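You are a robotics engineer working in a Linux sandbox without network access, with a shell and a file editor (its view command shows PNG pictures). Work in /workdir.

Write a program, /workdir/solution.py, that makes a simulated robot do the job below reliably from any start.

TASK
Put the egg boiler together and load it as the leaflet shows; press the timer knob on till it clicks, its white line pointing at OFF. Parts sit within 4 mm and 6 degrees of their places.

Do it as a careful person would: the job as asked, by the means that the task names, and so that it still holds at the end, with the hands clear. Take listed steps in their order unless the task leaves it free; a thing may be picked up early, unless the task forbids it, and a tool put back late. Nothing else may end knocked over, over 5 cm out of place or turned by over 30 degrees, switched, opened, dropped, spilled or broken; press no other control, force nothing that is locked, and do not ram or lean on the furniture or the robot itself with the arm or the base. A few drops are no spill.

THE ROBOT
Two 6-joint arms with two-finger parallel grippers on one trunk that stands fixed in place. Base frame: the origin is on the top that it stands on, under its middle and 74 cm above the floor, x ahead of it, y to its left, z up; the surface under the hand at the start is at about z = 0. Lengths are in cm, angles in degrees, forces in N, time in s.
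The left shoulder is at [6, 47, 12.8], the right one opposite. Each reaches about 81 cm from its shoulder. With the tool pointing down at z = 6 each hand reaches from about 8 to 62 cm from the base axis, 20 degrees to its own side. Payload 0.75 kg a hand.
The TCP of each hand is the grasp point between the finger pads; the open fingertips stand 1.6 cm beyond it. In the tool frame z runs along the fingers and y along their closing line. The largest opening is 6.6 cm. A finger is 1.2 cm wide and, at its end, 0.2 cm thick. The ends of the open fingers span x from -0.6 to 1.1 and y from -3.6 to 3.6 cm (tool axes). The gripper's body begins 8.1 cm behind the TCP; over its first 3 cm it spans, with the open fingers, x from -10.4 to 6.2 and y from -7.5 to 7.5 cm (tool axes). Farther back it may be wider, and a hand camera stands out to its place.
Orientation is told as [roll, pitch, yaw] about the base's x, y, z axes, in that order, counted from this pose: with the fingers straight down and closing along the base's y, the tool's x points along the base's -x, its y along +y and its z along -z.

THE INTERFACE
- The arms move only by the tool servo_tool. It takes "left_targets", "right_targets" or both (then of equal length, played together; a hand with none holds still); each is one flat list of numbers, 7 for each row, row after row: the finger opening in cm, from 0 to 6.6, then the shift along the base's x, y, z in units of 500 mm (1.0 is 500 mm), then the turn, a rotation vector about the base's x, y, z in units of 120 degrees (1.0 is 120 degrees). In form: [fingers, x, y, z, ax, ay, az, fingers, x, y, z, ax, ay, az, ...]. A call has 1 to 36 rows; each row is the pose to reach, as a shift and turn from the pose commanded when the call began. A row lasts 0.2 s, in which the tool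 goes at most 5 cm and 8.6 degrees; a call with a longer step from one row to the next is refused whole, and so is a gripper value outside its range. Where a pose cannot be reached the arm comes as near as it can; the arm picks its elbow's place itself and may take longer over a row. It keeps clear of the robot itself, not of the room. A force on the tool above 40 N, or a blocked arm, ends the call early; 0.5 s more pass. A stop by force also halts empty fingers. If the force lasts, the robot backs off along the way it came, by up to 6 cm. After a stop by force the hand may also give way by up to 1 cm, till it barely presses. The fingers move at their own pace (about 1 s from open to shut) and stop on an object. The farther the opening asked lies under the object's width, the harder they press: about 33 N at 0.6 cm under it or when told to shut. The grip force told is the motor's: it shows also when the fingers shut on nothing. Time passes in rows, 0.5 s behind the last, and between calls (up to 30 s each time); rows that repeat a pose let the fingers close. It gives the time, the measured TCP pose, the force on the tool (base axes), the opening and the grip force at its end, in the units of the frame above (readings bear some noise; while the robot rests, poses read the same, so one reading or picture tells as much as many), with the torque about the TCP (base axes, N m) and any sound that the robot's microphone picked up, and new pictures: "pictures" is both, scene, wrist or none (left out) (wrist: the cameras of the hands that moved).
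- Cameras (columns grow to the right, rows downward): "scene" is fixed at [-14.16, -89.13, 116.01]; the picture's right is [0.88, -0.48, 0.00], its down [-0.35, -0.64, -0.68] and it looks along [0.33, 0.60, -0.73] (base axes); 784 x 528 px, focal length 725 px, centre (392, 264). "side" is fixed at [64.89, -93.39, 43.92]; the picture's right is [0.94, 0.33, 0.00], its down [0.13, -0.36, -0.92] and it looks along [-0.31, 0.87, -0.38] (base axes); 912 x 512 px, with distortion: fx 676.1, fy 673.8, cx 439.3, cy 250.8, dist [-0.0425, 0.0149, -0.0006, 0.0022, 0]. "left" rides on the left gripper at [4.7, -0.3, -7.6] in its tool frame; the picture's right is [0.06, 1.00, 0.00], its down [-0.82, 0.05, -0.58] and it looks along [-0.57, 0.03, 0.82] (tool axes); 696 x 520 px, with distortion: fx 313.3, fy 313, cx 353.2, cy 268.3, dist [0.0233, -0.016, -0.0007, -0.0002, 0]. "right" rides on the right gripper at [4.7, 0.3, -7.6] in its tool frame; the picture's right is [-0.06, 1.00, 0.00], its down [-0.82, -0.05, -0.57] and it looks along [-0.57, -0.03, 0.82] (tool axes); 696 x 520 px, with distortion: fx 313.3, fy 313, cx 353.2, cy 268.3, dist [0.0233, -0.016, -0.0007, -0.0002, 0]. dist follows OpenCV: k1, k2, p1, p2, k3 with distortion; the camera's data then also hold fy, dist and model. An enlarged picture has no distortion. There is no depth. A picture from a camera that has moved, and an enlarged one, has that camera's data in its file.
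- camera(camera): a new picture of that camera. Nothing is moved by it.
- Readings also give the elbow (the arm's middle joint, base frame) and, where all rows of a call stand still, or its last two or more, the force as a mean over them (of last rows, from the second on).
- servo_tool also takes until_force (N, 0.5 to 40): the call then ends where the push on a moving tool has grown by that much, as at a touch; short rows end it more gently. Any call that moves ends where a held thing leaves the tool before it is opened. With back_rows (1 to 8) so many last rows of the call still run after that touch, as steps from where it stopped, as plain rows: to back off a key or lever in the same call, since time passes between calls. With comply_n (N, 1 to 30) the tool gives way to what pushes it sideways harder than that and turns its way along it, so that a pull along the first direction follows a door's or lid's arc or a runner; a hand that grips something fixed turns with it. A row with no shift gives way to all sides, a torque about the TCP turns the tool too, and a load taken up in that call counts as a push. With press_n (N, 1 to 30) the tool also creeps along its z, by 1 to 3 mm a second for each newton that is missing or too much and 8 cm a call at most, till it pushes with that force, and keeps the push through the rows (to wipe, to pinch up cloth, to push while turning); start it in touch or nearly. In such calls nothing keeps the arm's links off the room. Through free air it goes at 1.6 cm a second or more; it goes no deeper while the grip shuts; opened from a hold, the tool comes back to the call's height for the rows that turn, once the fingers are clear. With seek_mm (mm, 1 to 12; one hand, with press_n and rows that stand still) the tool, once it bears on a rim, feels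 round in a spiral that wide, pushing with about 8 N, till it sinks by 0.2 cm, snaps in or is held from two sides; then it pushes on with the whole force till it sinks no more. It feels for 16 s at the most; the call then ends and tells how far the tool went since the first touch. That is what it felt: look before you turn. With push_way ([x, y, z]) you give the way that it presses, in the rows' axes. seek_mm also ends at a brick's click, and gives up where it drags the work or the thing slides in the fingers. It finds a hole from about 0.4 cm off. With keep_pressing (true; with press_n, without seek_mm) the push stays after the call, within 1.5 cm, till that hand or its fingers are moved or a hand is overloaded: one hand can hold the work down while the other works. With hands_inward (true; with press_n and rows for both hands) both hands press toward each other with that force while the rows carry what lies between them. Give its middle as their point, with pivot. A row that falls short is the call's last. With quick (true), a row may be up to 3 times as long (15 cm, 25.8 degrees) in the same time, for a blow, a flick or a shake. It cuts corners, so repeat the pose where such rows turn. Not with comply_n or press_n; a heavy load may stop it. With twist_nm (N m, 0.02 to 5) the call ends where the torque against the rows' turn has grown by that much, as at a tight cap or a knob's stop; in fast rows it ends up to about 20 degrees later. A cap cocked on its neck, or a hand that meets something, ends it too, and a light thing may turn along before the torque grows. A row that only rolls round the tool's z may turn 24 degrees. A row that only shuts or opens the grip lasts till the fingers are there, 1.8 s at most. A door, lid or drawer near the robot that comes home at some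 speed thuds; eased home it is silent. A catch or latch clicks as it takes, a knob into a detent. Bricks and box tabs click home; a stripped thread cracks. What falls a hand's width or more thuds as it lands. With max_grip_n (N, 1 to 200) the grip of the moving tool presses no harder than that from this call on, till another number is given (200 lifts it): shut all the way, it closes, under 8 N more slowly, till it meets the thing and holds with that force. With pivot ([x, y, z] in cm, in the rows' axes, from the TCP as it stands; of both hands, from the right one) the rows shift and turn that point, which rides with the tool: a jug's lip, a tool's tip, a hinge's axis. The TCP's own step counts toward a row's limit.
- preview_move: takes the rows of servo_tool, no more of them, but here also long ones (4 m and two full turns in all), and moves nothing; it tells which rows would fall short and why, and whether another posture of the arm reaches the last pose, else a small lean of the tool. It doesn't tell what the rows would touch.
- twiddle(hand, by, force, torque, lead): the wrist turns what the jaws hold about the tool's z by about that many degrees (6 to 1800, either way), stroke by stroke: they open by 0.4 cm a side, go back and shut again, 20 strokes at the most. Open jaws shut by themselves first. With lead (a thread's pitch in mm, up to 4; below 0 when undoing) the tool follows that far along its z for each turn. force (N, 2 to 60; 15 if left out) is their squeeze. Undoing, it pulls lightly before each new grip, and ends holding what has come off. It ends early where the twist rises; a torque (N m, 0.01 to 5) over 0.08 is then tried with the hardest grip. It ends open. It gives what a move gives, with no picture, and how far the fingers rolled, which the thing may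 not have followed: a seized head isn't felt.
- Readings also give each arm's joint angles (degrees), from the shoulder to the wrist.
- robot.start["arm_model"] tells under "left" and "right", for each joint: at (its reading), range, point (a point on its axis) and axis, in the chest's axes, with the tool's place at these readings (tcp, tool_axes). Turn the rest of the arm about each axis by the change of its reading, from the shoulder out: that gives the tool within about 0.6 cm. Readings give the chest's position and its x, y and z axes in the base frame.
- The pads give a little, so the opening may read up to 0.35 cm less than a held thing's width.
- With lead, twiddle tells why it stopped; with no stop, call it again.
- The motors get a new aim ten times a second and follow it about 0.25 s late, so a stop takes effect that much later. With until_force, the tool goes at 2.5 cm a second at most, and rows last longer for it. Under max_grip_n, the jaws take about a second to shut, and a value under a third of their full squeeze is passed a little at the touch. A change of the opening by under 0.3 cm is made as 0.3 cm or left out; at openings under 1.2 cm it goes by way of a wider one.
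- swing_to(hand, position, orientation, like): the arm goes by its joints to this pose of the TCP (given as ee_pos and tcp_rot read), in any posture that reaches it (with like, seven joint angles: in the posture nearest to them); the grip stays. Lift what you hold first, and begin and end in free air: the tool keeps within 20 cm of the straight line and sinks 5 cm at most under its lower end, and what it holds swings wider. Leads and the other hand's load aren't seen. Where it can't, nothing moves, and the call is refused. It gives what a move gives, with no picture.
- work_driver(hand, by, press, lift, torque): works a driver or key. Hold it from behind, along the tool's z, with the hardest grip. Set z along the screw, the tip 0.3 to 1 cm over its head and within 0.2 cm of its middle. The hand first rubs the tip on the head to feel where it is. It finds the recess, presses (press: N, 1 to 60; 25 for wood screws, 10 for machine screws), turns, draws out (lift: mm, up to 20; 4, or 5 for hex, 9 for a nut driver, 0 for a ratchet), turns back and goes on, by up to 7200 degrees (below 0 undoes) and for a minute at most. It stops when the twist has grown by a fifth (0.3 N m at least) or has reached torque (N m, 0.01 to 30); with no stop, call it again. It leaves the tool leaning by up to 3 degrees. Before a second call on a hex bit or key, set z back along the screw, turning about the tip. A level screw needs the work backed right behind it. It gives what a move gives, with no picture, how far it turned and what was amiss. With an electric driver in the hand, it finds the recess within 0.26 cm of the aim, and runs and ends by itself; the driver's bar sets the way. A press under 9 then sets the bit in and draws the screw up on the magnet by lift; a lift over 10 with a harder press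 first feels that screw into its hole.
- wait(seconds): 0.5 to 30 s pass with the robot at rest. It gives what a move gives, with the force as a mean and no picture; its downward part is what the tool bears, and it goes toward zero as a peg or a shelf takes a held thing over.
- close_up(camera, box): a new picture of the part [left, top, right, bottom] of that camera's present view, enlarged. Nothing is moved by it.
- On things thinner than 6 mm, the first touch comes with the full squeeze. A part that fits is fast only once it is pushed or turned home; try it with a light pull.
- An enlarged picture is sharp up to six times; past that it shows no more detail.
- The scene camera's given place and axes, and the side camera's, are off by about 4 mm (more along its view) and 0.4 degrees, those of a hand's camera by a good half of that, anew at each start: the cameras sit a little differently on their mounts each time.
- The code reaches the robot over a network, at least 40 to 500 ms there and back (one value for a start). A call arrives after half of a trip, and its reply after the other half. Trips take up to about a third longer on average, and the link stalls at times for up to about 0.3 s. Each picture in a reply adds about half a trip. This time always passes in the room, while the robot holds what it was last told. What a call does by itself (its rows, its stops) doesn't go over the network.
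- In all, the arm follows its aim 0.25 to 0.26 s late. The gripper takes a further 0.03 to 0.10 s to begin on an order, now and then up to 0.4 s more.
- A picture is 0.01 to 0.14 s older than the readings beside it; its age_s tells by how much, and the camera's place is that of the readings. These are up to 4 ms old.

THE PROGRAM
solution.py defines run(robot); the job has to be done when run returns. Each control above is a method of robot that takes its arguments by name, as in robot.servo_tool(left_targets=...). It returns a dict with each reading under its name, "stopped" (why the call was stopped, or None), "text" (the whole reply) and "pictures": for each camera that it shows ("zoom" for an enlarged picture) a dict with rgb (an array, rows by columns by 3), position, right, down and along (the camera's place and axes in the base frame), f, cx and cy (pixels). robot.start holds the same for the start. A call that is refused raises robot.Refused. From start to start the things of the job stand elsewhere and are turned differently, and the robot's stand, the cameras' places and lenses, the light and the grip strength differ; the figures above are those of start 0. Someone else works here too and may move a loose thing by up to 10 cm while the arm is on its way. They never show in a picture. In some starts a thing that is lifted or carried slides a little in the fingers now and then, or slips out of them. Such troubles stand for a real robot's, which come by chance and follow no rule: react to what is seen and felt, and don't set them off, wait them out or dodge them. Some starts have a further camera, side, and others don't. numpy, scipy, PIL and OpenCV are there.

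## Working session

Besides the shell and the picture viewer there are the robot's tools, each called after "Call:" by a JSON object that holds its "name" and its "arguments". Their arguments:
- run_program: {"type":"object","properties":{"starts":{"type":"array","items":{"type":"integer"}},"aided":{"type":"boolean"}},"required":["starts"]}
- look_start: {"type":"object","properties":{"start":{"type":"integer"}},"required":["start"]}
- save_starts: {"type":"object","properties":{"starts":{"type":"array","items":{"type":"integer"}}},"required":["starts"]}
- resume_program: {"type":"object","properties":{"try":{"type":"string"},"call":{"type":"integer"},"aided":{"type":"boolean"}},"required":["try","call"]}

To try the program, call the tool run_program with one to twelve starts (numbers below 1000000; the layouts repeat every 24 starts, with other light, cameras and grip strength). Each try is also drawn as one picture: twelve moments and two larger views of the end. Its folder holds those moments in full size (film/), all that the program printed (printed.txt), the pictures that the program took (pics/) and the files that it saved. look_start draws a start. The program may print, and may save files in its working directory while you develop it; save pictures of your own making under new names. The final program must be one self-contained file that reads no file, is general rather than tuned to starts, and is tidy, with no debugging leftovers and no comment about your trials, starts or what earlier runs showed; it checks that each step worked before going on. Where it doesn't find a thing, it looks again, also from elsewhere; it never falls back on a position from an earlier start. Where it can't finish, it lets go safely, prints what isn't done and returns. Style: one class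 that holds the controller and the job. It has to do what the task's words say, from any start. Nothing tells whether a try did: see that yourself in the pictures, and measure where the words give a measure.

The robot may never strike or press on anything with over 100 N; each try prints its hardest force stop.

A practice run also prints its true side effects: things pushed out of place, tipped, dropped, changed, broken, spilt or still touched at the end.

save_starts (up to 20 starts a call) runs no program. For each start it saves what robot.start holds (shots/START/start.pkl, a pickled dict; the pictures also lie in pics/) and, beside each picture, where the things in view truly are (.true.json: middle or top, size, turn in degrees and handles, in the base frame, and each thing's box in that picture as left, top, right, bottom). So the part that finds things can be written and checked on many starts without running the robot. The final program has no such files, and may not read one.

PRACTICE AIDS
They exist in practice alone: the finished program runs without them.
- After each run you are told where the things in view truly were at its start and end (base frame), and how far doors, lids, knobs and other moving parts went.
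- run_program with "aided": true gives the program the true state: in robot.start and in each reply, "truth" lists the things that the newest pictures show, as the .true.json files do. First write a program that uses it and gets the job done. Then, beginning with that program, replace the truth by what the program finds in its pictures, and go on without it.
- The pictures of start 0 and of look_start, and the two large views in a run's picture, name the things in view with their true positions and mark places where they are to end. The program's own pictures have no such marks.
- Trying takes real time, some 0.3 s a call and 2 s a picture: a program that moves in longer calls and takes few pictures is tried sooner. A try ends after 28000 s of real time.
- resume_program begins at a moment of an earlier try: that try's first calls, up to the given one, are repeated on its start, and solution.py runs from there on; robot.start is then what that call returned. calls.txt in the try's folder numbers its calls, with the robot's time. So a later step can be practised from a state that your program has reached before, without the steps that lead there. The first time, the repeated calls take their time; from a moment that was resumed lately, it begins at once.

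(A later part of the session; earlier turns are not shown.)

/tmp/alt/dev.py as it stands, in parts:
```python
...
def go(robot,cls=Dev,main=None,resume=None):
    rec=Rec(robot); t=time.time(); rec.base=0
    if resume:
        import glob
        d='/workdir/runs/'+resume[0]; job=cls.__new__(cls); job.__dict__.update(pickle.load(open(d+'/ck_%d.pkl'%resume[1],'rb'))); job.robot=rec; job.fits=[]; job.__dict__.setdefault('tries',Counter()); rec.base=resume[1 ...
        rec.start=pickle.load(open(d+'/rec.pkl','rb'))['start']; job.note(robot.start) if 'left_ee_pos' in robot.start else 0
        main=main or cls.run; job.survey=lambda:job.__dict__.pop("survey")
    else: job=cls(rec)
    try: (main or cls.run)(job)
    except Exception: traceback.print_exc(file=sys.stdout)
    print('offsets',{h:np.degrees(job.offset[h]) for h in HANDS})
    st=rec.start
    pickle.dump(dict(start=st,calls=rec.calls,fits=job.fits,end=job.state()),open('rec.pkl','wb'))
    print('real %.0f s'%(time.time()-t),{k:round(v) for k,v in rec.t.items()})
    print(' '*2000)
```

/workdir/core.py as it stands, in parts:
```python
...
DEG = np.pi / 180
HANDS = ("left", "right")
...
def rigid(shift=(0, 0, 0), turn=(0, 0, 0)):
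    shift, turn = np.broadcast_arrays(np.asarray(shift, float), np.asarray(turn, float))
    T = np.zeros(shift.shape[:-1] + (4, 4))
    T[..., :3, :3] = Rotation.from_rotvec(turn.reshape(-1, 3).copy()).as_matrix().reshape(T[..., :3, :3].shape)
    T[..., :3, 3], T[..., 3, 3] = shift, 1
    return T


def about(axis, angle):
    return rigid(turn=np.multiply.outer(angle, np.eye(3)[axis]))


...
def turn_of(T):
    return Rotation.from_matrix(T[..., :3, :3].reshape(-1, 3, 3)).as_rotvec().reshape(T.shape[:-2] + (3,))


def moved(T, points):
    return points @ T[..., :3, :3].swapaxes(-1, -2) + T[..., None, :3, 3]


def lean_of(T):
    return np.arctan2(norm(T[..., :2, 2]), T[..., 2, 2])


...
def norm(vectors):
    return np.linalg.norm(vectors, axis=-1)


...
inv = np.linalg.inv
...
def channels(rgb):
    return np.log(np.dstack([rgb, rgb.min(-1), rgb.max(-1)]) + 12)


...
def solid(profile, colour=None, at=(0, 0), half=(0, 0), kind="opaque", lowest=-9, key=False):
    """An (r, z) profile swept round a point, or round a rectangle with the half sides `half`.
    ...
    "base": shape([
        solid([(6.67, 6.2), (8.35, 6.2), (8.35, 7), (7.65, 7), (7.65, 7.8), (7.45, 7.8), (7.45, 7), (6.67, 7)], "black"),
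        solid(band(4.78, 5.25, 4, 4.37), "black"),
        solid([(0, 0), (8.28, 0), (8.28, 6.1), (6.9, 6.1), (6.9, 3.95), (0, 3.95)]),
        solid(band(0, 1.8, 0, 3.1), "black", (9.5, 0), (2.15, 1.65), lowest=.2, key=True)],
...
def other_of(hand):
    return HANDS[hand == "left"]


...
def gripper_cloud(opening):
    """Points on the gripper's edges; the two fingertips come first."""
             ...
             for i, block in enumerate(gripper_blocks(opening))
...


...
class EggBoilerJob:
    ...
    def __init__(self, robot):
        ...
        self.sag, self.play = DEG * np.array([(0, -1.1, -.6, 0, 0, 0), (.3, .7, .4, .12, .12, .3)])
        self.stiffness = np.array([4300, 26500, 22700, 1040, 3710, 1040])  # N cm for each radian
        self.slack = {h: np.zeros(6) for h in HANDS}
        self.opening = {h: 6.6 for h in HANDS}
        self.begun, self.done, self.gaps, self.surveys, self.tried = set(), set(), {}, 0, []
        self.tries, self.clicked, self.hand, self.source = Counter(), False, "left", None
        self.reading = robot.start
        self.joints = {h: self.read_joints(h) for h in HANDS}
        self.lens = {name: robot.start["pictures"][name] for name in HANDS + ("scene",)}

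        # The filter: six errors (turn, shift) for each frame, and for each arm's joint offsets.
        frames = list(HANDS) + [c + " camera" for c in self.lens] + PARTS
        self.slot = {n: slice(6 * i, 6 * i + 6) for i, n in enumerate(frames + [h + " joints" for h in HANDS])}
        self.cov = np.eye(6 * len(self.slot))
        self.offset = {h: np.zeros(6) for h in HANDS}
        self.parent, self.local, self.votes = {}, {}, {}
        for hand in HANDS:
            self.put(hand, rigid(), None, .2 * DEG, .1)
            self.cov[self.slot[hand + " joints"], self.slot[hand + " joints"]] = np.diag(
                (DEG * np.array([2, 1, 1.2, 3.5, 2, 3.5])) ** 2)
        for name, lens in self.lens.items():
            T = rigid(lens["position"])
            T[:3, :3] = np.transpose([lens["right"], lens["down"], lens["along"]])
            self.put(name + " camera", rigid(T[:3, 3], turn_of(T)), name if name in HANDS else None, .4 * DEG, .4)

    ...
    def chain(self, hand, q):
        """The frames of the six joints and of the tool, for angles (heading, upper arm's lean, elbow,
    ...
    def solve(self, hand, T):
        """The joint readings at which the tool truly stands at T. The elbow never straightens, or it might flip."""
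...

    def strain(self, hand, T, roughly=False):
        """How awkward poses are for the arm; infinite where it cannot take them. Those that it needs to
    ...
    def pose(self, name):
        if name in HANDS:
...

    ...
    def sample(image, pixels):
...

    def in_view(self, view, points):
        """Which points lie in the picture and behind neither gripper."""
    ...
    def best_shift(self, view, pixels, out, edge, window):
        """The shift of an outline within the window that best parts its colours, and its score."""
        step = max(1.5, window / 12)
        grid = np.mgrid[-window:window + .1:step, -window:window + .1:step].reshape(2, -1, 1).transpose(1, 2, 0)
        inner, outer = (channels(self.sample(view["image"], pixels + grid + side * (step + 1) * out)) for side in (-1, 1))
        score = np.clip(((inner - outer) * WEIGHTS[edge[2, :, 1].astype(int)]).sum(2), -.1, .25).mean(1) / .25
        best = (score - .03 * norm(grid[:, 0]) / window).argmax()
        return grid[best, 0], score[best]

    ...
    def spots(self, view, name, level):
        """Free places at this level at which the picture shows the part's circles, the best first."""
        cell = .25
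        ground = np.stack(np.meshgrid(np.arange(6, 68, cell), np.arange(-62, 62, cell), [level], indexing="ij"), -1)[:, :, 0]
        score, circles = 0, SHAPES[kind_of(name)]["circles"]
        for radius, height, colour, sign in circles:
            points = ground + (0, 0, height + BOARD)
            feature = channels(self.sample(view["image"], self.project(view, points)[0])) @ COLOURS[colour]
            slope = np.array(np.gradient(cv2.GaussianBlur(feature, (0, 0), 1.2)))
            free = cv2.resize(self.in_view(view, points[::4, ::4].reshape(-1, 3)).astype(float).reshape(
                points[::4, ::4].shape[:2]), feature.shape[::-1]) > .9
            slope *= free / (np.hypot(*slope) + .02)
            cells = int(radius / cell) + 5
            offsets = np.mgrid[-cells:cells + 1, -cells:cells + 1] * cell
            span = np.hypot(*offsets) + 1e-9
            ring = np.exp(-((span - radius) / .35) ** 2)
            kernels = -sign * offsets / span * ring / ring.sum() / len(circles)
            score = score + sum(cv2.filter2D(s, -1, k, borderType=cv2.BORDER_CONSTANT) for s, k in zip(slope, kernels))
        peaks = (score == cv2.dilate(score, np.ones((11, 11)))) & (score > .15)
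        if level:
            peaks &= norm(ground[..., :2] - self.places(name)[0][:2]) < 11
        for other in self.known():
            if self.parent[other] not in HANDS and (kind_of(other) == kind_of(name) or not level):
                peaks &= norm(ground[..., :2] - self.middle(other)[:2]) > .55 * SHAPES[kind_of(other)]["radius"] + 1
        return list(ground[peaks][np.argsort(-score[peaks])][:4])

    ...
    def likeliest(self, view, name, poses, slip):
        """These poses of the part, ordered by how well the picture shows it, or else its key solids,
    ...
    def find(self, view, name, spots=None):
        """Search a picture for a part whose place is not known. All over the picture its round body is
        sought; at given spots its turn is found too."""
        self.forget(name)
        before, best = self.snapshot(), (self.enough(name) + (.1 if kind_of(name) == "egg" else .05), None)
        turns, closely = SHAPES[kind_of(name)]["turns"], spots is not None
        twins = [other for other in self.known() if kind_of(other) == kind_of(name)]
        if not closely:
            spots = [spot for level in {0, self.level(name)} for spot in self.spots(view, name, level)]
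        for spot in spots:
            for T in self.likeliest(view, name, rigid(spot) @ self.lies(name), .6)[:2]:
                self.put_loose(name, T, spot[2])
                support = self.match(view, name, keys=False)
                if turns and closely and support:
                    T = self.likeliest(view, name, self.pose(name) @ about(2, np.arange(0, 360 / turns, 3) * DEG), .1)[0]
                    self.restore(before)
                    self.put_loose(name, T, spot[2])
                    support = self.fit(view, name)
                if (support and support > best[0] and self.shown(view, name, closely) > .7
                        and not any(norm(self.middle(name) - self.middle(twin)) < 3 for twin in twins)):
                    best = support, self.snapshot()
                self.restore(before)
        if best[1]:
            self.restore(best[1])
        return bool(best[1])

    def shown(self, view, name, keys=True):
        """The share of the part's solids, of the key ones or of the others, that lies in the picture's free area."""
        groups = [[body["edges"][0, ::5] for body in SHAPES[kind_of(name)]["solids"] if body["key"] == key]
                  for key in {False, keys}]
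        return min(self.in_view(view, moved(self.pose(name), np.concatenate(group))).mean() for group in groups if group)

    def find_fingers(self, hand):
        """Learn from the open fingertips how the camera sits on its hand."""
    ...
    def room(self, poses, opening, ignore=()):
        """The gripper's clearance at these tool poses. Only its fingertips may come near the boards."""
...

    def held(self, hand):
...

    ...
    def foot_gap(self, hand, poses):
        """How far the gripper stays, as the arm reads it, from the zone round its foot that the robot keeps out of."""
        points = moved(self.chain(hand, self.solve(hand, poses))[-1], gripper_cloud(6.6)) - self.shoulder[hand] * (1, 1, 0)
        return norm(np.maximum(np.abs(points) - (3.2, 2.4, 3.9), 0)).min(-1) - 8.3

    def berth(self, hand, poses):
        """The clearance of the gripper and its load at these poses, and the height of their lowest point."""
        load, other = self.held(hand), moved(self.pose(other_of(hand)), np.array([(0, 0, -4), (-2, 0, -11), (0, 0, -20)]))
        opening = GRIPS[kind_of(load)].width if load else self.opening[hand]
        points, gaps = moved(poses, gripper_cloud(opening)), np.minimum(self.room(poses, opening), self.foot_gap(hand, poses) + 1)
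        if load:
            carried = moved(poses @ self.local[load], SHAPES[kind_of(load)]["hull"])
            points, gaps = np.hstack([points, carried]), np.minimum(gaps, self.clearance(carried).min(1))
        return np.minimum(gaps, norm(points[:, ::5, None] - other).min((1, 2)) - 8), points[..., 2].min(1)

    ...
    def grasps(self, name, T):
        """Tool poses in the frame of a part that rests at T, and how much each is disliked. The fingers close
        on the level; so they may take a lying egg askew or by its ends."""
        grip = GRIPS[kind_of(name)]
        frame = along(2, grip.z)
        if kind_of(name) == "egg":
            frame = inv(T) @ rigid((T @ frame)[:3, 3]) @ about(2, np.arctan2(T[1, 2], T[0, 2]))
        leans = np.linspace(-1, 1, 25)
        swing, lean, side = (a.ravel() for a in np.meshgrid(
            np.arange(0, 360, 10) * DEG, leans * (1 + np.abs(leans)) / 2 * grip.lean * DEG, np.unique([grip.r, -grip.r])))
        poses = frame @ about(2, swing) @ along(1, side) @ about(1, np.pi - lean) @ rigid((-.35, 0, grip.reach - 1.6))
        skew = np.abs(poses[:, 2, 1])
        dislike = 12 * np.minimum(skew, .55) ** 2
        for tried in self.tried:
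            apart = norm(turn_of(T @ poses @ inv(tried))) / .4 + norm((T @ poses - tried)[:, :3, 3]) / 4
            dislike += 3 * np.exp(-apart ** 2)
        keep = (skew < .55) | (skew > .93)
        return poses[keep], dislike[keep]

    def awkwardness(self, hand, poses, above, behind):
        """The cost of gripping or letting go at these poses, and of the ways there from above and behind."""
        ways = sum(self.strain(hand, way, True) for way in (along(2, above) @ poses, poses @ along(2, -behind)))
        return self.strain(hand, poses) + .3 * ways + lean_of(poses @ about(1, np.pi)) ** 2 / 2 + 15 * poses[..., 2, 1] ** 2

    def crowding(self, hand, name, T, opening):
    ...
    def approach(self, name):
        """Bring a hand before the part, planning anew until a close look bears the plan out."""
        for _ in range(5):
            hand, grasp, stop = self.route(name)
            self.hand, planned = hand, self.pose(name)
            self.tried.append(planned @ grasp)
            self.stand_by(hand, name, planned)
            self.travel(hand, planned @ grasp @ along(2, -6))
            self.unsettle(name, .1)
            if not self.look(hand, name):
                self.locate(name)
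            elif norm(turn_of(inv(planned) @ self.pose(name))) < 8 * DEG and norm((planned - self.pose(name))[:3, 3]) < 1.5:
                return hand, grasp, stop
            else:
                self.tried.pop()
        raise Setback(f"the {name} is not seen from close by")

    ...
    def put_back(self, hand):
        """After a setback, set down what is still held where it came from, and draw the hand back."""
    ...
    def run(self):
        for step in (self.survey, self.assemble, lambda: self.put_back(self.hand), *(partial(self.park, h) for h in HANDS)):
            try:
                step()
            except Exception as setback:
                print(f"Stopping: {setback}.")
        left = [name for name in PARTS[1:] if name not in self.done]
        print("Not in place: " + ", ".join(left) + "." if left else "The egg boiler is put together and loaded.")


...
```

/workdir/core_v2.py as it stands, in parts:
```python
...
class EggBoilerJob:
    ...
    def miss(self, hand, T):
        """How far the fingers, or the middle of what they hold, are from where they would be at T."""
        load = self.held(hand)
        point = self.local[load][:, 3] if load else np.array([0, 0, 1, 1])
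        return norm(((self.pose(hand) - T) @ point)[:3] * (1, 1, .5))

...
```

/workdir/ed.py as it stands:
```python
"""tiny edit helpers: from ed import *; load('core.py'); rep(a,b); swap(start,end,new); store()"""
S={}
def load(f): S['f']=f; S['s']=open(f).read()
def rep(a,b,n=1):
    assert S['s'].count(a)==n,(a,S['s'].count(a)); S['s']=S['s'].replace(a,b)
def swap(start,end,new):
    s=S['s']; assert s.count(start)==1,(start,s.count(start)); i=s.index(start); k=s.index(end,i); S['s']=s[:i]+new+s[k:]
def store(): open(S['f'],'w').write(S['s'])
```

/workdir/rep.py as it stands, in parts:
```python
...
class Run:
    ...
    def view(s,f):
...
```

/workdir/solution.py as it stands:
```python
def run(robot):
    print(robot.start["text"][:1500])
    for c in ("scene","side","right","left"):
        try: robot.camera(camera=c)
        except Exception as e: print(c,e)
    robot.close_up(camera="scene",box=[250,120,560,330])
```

```bash
cd /workdir; cp core.py core_v11.py; cat > /tmp/e.py <<'EOF'
import sys; sys.path.insert(0,'/workdir')
from ed import *
load('core.py')
rep('''for name in HANDS + ("scene",)}''','''for name in HANDS}''')
rep('''rigid(T[:3, 3], turn_of(T)), name if name in HANDS else None, .4 * DEG, .4)''','''rigid(T[:3, 3], turn_of(T)), name, .4 * DEG, .4)''')
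rep('''        solid([(6.67, 6.2), (8.35, 6.2), (8.35, 7), (7.65, 7), (7.65, 7.8), (7.45, 7.8), (7.45, 7), (6.67, 7)], "black"),
''','''        solid([(6.67, 6.2), (8.35, 6.2), (8.35, 7), (7.65, 7), (7.65, 7.8), (7.45, 7.8), (7.45, 7), (6.67, 7)],
              "black"),
''')
rep('''        inner, outer = (channels(self.sample(view["image"], pixels + grid + side * (step + 1) * out)) for side in (-1, 1))
''','''        inner, outer = (channels(self.sample(view["image"], pixels + grid + side * (step + 1) * out))
                        for side in (-1, 1))
''')
rep('''        ground = np.stack(np.meshgrid(np.arange(6, 68, cell), np.arange(-62, 62, cell), [level], indexing="ij"), -1)[:, :, 0]
''','''        x, y = np.mgrid[6:68:cell, -62:62:cell]
        ground = np.dstack([x, y, np.full(x.shape, level)])
''')
rep('''                    T = self.likeliest(view, name, self.pose(name) @ about(2, np.arange(0, 360 / turns, 3) * DEG), .1)[0]
''','''                    turned = self.pose(name) @ about(2, np.arange(0, 360 / turns, 3) * DEG)
                    T = self.likeliest(view, name, turned, .1)[0]
''')
rep('''        return min(self.in_view(view, moved(self.pose(name), np.concatenate(group))).mean() for group in groups if group)
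''','''        return min(self.in_view(view, moved(self.pose(name), np.concatenate(group))).mean()
                   for group in groups if group)
''')
rep('''        points = moved(self.chain(hand, self.solve(hand, poses))[-1], gripper_cloud(6.6)) - self.shoulder[hand] * (1, 1, 0)
        return norm(np.maximum(np.abs(points) - (3.2, 2.4, 3.9), 0)).min(-1) - 8.3
''','''        points = moved(self.chain(hand, self.solve(hand, poses))[-1], gripper_cloud(6.6))
        return norm(np.maximum(np.abs(points - self.shoulder[hand] * (1, 1, 0)) - (3.2, 2.4, 3.9), 0)).min(-1) - 8.3
''')
rep('''        load, other = self.held(hand), moved(self.pose(other_of(hand)), np.array([(0, 0, -4), (-2, 0, -11), (0, 0, -20)]))
''','''        load = self.held(hand)
        other = moved(self.pose(other_of(hand)), np.array([(0, 0, -4), (-2, 0, -11), (0, 0, -20)]))
''')
rep('''        points, gaps = moved(poses, gripper_cloud(opening)), np.minimum(self.room(poses, opening), self.foot_gap(hand, poses) + 1)
''','''        points = moved(poses, gripper_cloud(opening))
        gaps = np.minimum(self.room(poses, opening), self.foot_gap(hand, poses) + 1)
''')
rep('''        leans = np.linspace(-1, 1, 25)
        swing, lean, side = (a.ravel() for a in np.meshgrid(
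            np.arange(0, 360, 10) * DEG, leans * (1 + np.abs(leans)) / 2 * grip.lean * DEG, np.unique([grip.r, -grip.r])))
''','''        shares = np.linspace(-1, 1, 25)
        swings, leans = np.arange(0, 360, 10) * DEG, shares * (1 + np.abs(shares)) / 2 * grip.lean * DEG
        swing, lean, side = (a.ravel() for a in np.meshgrid(swings, leans, np.unique([grip.r, -grip.r])))
''')
rep('''        return self.strain(hand, poses) + .3 * ways + lean_of(poses @ about(1, np.pi)) ** 2 / 2 + 15 * poses[..., 2, 1] ** 2
''','''        lean, skew = lean_of(poses @ about(1, np.pi)), poses[..., 2, 1]
        return self.strain(hand, poses) + .3 * ways + lean ** 2 / 2 + 15 * skew ** 2
''')
rep('''            elif norm(turn_of(inv(planned) @ self.pose(name))) < 8 * DEG and norm((planned - self.pose(name))[:3, 3]) < 1.5:
''','''            elif (norm(turn_of(inv(planned) @ self.pose(name))) < 8 * DEG
                  and norm((planned - self.pose(name))[:3, 3]) < 1.5):
''')
rep('''        for step in (self.survey, self.assemble, lambda: self.put_back(self.hand), *(partial(self.park, h) for h in HANDS)):
''','''        clear_up = [lambda: self.put_back(self.hand), *(partial(self.park, hand) for hand in HANDS)]
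        for step in (self.survey, self.assemble, *clear_up):
''')
store()
EOF
python /tmp/e.py; awk 'length>120{print FILENAME": "FNR": "length}' core.py; python -m pyflakes core.py 2>&1 | head; grep -n "scene" core.py dev.py; cp core.py solution.py; python -c "import solution"; cat dev.py
```

```text
python3.13: No module named pyflakes
import sys, os, pickle, time, traceback
sys.path.insert(0,'/workdir')
from core import *
import core
np.set_printoptions(suppress=True,precision=2,linewidth=170)
NAMES={'egg boiler base':'base','water dish':'dish','red egg rack':'egg rack','white cup rack':'cup rack','poaching cup':'cup','timer knob':'knob','steam ring':'ring','boiler lid':'lid','white egg':'egg'}
def truth_mid(t):
    return np.array(t['centre'],float)
class Rec:
    """records replies (pictures by index) so that a run can be replayed offline"""
    def __init__(s,robot): s._r=robot; s.start=robot.start; s.Refused=robot.Refused; s.calls=[]; s.nz=0; s.truth=robot.start.get('truth'); s.t={}; s.alltruth={}
    def __getattr__(s,k):
        f=getattr(s._r,k)
        def g(**kw):
            t=time.time(); r=f(**kw); s.t[k]=s.t.get(k,0)+time.time()-t
            d={a:b for a,b in r.items() if a!='pictures'}; d['pictures']={a:{x:y for x,y in p.items() if x!='rgb'} for a,p in r.get('pictures',{}).items()}
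            if 'zoom' in d['pictures']: d['nz']=s.nz; s.nz+=1
            if r.get('truth'): s.truth=r['truth']; s.alltruth.update({(t['name'],tuple(np.round(t['centre']))):t for t in s.truth})
            s.calls.append((k,kw,d)); return r
        return g
class Dev(EggBoilerJob):
    depth=0; fits=None; keep=True
    def __init__(s,robot):
        s.fits=[]; super().__init__(robot)
    def log(s,*a): print('[%d z%d]'%(len(s.robot.calls)+getattr(s.robot,'base',0),s.robot.nz-1),*a)
    def state(s): return dict(more=dict(begun=set(s.begun),done=set(s.done)),snap=s.snapshot(),joints=dict(s.joints),reading={k:v for k,v in s.reading.items() if k not in('pictures','text','arm_model')})
    def err(s,name):
        if not s.robot.truth or name not in s.local or name in HANDS: return ''
        m=s.middle(name); c=[t for t in s.robot.truth if NAMES.get(t['name'])==kind_of(name)]
        if not c: return 'no truth'
        t=min(c,key=lambda t:norm(truth_mid(t)-m)); T=s.pose(name); tilt=np.degrees(np.arccos(np.clip(T[2,2],-1,1)))
        if name=='cup rack': m=moved(T,np.array([[0,0,2.3]]))[0]
        if name=='knob': m=moved(T,np.array([[0,0,.9]]))[0]
        if name=='base': m=moved(T,np.array([[2.5,0,3.9]]))[0]
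        if kind_of(name)=='cup': m=moved(T,np.array([[0,0,1.4]]))[0]
        o='err %s tilt %.1f/%s'%(m-truth_mid(t),tilt,t['tilt']); n=SHAPES[kind_of(name)]['turns']
        if n: p=360/n; o+=' yaw %.1f'%((np.degrees(np.arctan2(T[1,0],T[0,0]))-(t['yaw']-90)+p/2)%p-p/2)
        return o
    def picture(s,*a,**k):
        v=super().picture(*a,**k)
        if v: v['nz']=s.robot.nz-1
        return v
    def fit(s,view,name,*a,**k):
        r=super().fit(view,name,*a,**k); s.sup=r; s.sups=getattr(s,"sups",[])+[None if r is None else round(float(r),2)]
        return r
    def rec(s,op,view,name,pre,res,**k):
        if s.keep:
            pre['snap']=pre['snap'][:3]+({k:v.astype(np.float32) for k,v in pre['snap'][3].items()},pre['snap'][4])
            s.fits.append(dict(op=op,view={a:b for a,b in view.items() if a not in('image',)},name=name,pre=pre,post=s.snapshot()[:3],res=res,sups=s.sups,truth=s.robot.truth,**k))
    def track(s,view,name):
        pre=s.state(); s.sups=[]; r=super().track(view,name)
        if r is not None: s.log('track',view['frame'][:5]+str(view['nz']),name,bool(r),s.sups,s.err(name)); s.rec('track',view,name,pre,r)
        return r
    def find(s,view,name,*a,**k):
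        pre=s.state(); s.sups=[]; r=super().find(view,name,*a,**k)
        if r or s.sups and max(x or 0 for x in s.sups)>.3: s.log('find',view['frame'][:5]+str(view['nz']),name,r,s.sups,s.err(name))
        s.rec('find',view,name,pre,r,args=a)
        return r
    def find_fingers(s,hand):
        T=s.local[hand+' camera']; r=super().find_fingers(hand); D=s.local[hand+' camera']
        s.log('fingers',hand,r,round(s.sup,2),D[:3,3]-T[:3,3],np.degrees(turn_of(D@inv(T)))); return r
    def rel(s,name,ref='base'):
        D=inv(s.pose(ref))@s.pose(name); return '%s in %s %s turn %s'%(name,ref,D[:3,3],np.degrees(turn_of(D)) if SHAPES[kind_of(name)]['turns'] else D[:2,2]*57.3)
    def follow(s,hand,path,*a,**k):
        r=super().follow(hand,path,*a,**k); extra=[l for l in s.reading['text'].split('\n') if l and not l.startswith(('left_','right_','chest','clock','truth','left j','right j','stops so far'))]
        if not r or extra: s.log('FOLLOW',r,extra)
        return r
    def glide(s,hand,T,*a,**k):
        s.misses=[]; r=super().glide(hand,T,*a,**k); D=T@inv(s.pose(hand))
        s.log('glide',a,np.array([m for m,p in zip(s.misses,[None]+s.misses) if m!=p]),'left',(T-s.pose(hand))[:3,3],np.degrees(turn_of(D)),'F',s.reading[hand+'_force']); return r
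    def miss(s,hand,T):
        r=super().miss(hand,T); s.misses=getattr(s,'misses',[])+[r]; return r
    def travel(s,hand,T,*a,**k):
        t=s.reading['clock']; t0=time.process_time(); r=super().travel(hand,T,*a,**k); s.log('travel',hand,T[:3,3],'q',np.degrees(s.joints[hand]).round(),'miss',(T-s.pose(hand))[:3,3],'%.1fs cpu %.1f'%(s.reading['clock']-t,time.process_time()-t0)); return r
    def fingers(s,hand,*a,**k):
        r=super().fingers(hand,*a,**k); s.log('fingers',a,r,s.reading[hand+'_finger_force']); return r
    def route(s,name):
        r=super().route(name); A=s.pose(name)@r[1]; s.grasp=r[1]; s.log('ROUTE',name,r[0],'z',A[:3,2],'y',A[:3,1],'stop' if r[2] is not None else '',s.middle(name)); return r
    def look(s,camera,*names,**k):
        r=super().look(camera,*names,**k); n=names[-1]
        if n in s.local and s.parent[n] in HANDS:
            D=s.local[n]@s.grasp; s.log('  in hand: shift',D[:3,3],'turn',np.degrees(turn_of(D)),'|',s.rel(n))
        elif n in s.local and s.parent[n]: s.log('  placed:',s.rel(n))
        return r
    def survey(s):
        super().survey()
        for n in PARTS:
            if n not in s.local: s.log('MISSING',n)
    def watch(s,like,*names):
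        r=super().watch(like,*names)
        for n in names:
            if s.parent[n] in HANDS:
                D=s.local[n]@s.grasp; s.log('  in hand: shift',D[:3,3],'turn',np.degrees(turn_of(D)),'|',s.rel(n),s.true(n))
            else: s.log('  placed:',s.rel(n),'misfit %.2f'%s.misfit(n),s.true(n))
        return r
    def true(s,n):
        t=s.robot.truth
        if not t: return ''
        s.base_t=next((x for x in t if x['name']=='egg boiler base'),getattr(s,'base_t',None)); c=[x for x in t if NAMES.get(x['name'])==kind_of(n)]
        if not c or not s.base_t: return ''
        x=min(c,key=lambda x:norm(truth_mid(x)-s.middle(n))); B=rigid(s.base_t['centre'])@about(2,(s.base_t['yaw']-90)*DEG)@rigid((-2.5,0,-3.9))
        return 'TRUE %s tilt %s yaw %s'%(moved(inv(B),truth_mid(x)[None])[0],x['tilt'],(x['yaw']-s.base_t['yaw']+180)%360-180)
    def locate(s,name): s.log('LOCATE',name); return super().locate(name)
    def guard(s,f,*a):
        try: return f(*a)
        except Exception as e:
            if type(e) is not RuntimeError: print('Error',traceback.format_exc())
            raise
    def move(s,name): s.log('MOVE',name); return s.guard(super().move,name)
    def recover(s,name): s.log('RECOVER',name); return s.guard(super().recover,name)
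    def assemble(s): return s.guard(super().assemble)
    def press(s,hand,T,force):
        q=s.joints[hand].copy(); super().press(hand,T,force); s.log('PRESS',force,s.clicked,s.reading[hand+'_force'],np.degrees(s.joints[hand]-q),'z',T[:3,2],s.true('knob'))
    def press_home(s): s.log('HOME'); return s.guard(super().press_home)
    def install(s,name):
        d={k:v for k,v in s.__dict__.items() if k not in('robot','fits')}; d['reading']={k:v for k,v in s.reading.items() if k!='pictures'}
        n=len(s.robot.calls)+s.robot.base
        if CK: pickle.dump(d,open('ck_%d.pkl'%n,'wb'))
        s.log('INSTALL',name,'call',n,'clock',s.reading['clock']); r=super().install(name)
        for m in s.known():
            if kind_of(m)==name: s.log('DONE',s.rel(m),'misfit %.2f'%s.misfit(m),s.true(m))
CK=True
def go(robot,cls=Dev,main=None,resume=None):
    rec=Rec(robot); t=time.time(); rec.base=0
    if resume:
        import glob
        d='/workdir/runs/'+resume[0]; job=cls.__new__(cls); job.__dict__.update(pickle.load(open(d+'/ck_%d.pkl'%resume[1],'rb'))); job.robot=rec; job.fits=[]; job.__dict__.setdefault('tries',Counter()); rec.base=resume[1]
        rec.start=pickle.load(open(d+'/rec.pkl','rb'))['start']; job.note(robot.start) if 'left_ee_pos' in robot.start else 0
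        main=main or cls.run; job.survey=lambda:job.__dict__.pop("survey")
    else: job=cls(rec)
    try: (main or cls.run)(job)
    except Exception: traceback.print_exc(file=sys.stdout)
    print('offsets',{h:np.degrees(job.offset[h]) for h in HANDS})
    st=rec.start
    pickle.dump(dict(start=st,calls=rec.calls,fits=job.fits,end=job.state()),open('rec.pkl','wb'))
    print('real %.0f s'%(time.time()-t),{k:round(v) for k,v in rec.t.items()})
    print(' '*2000)
```

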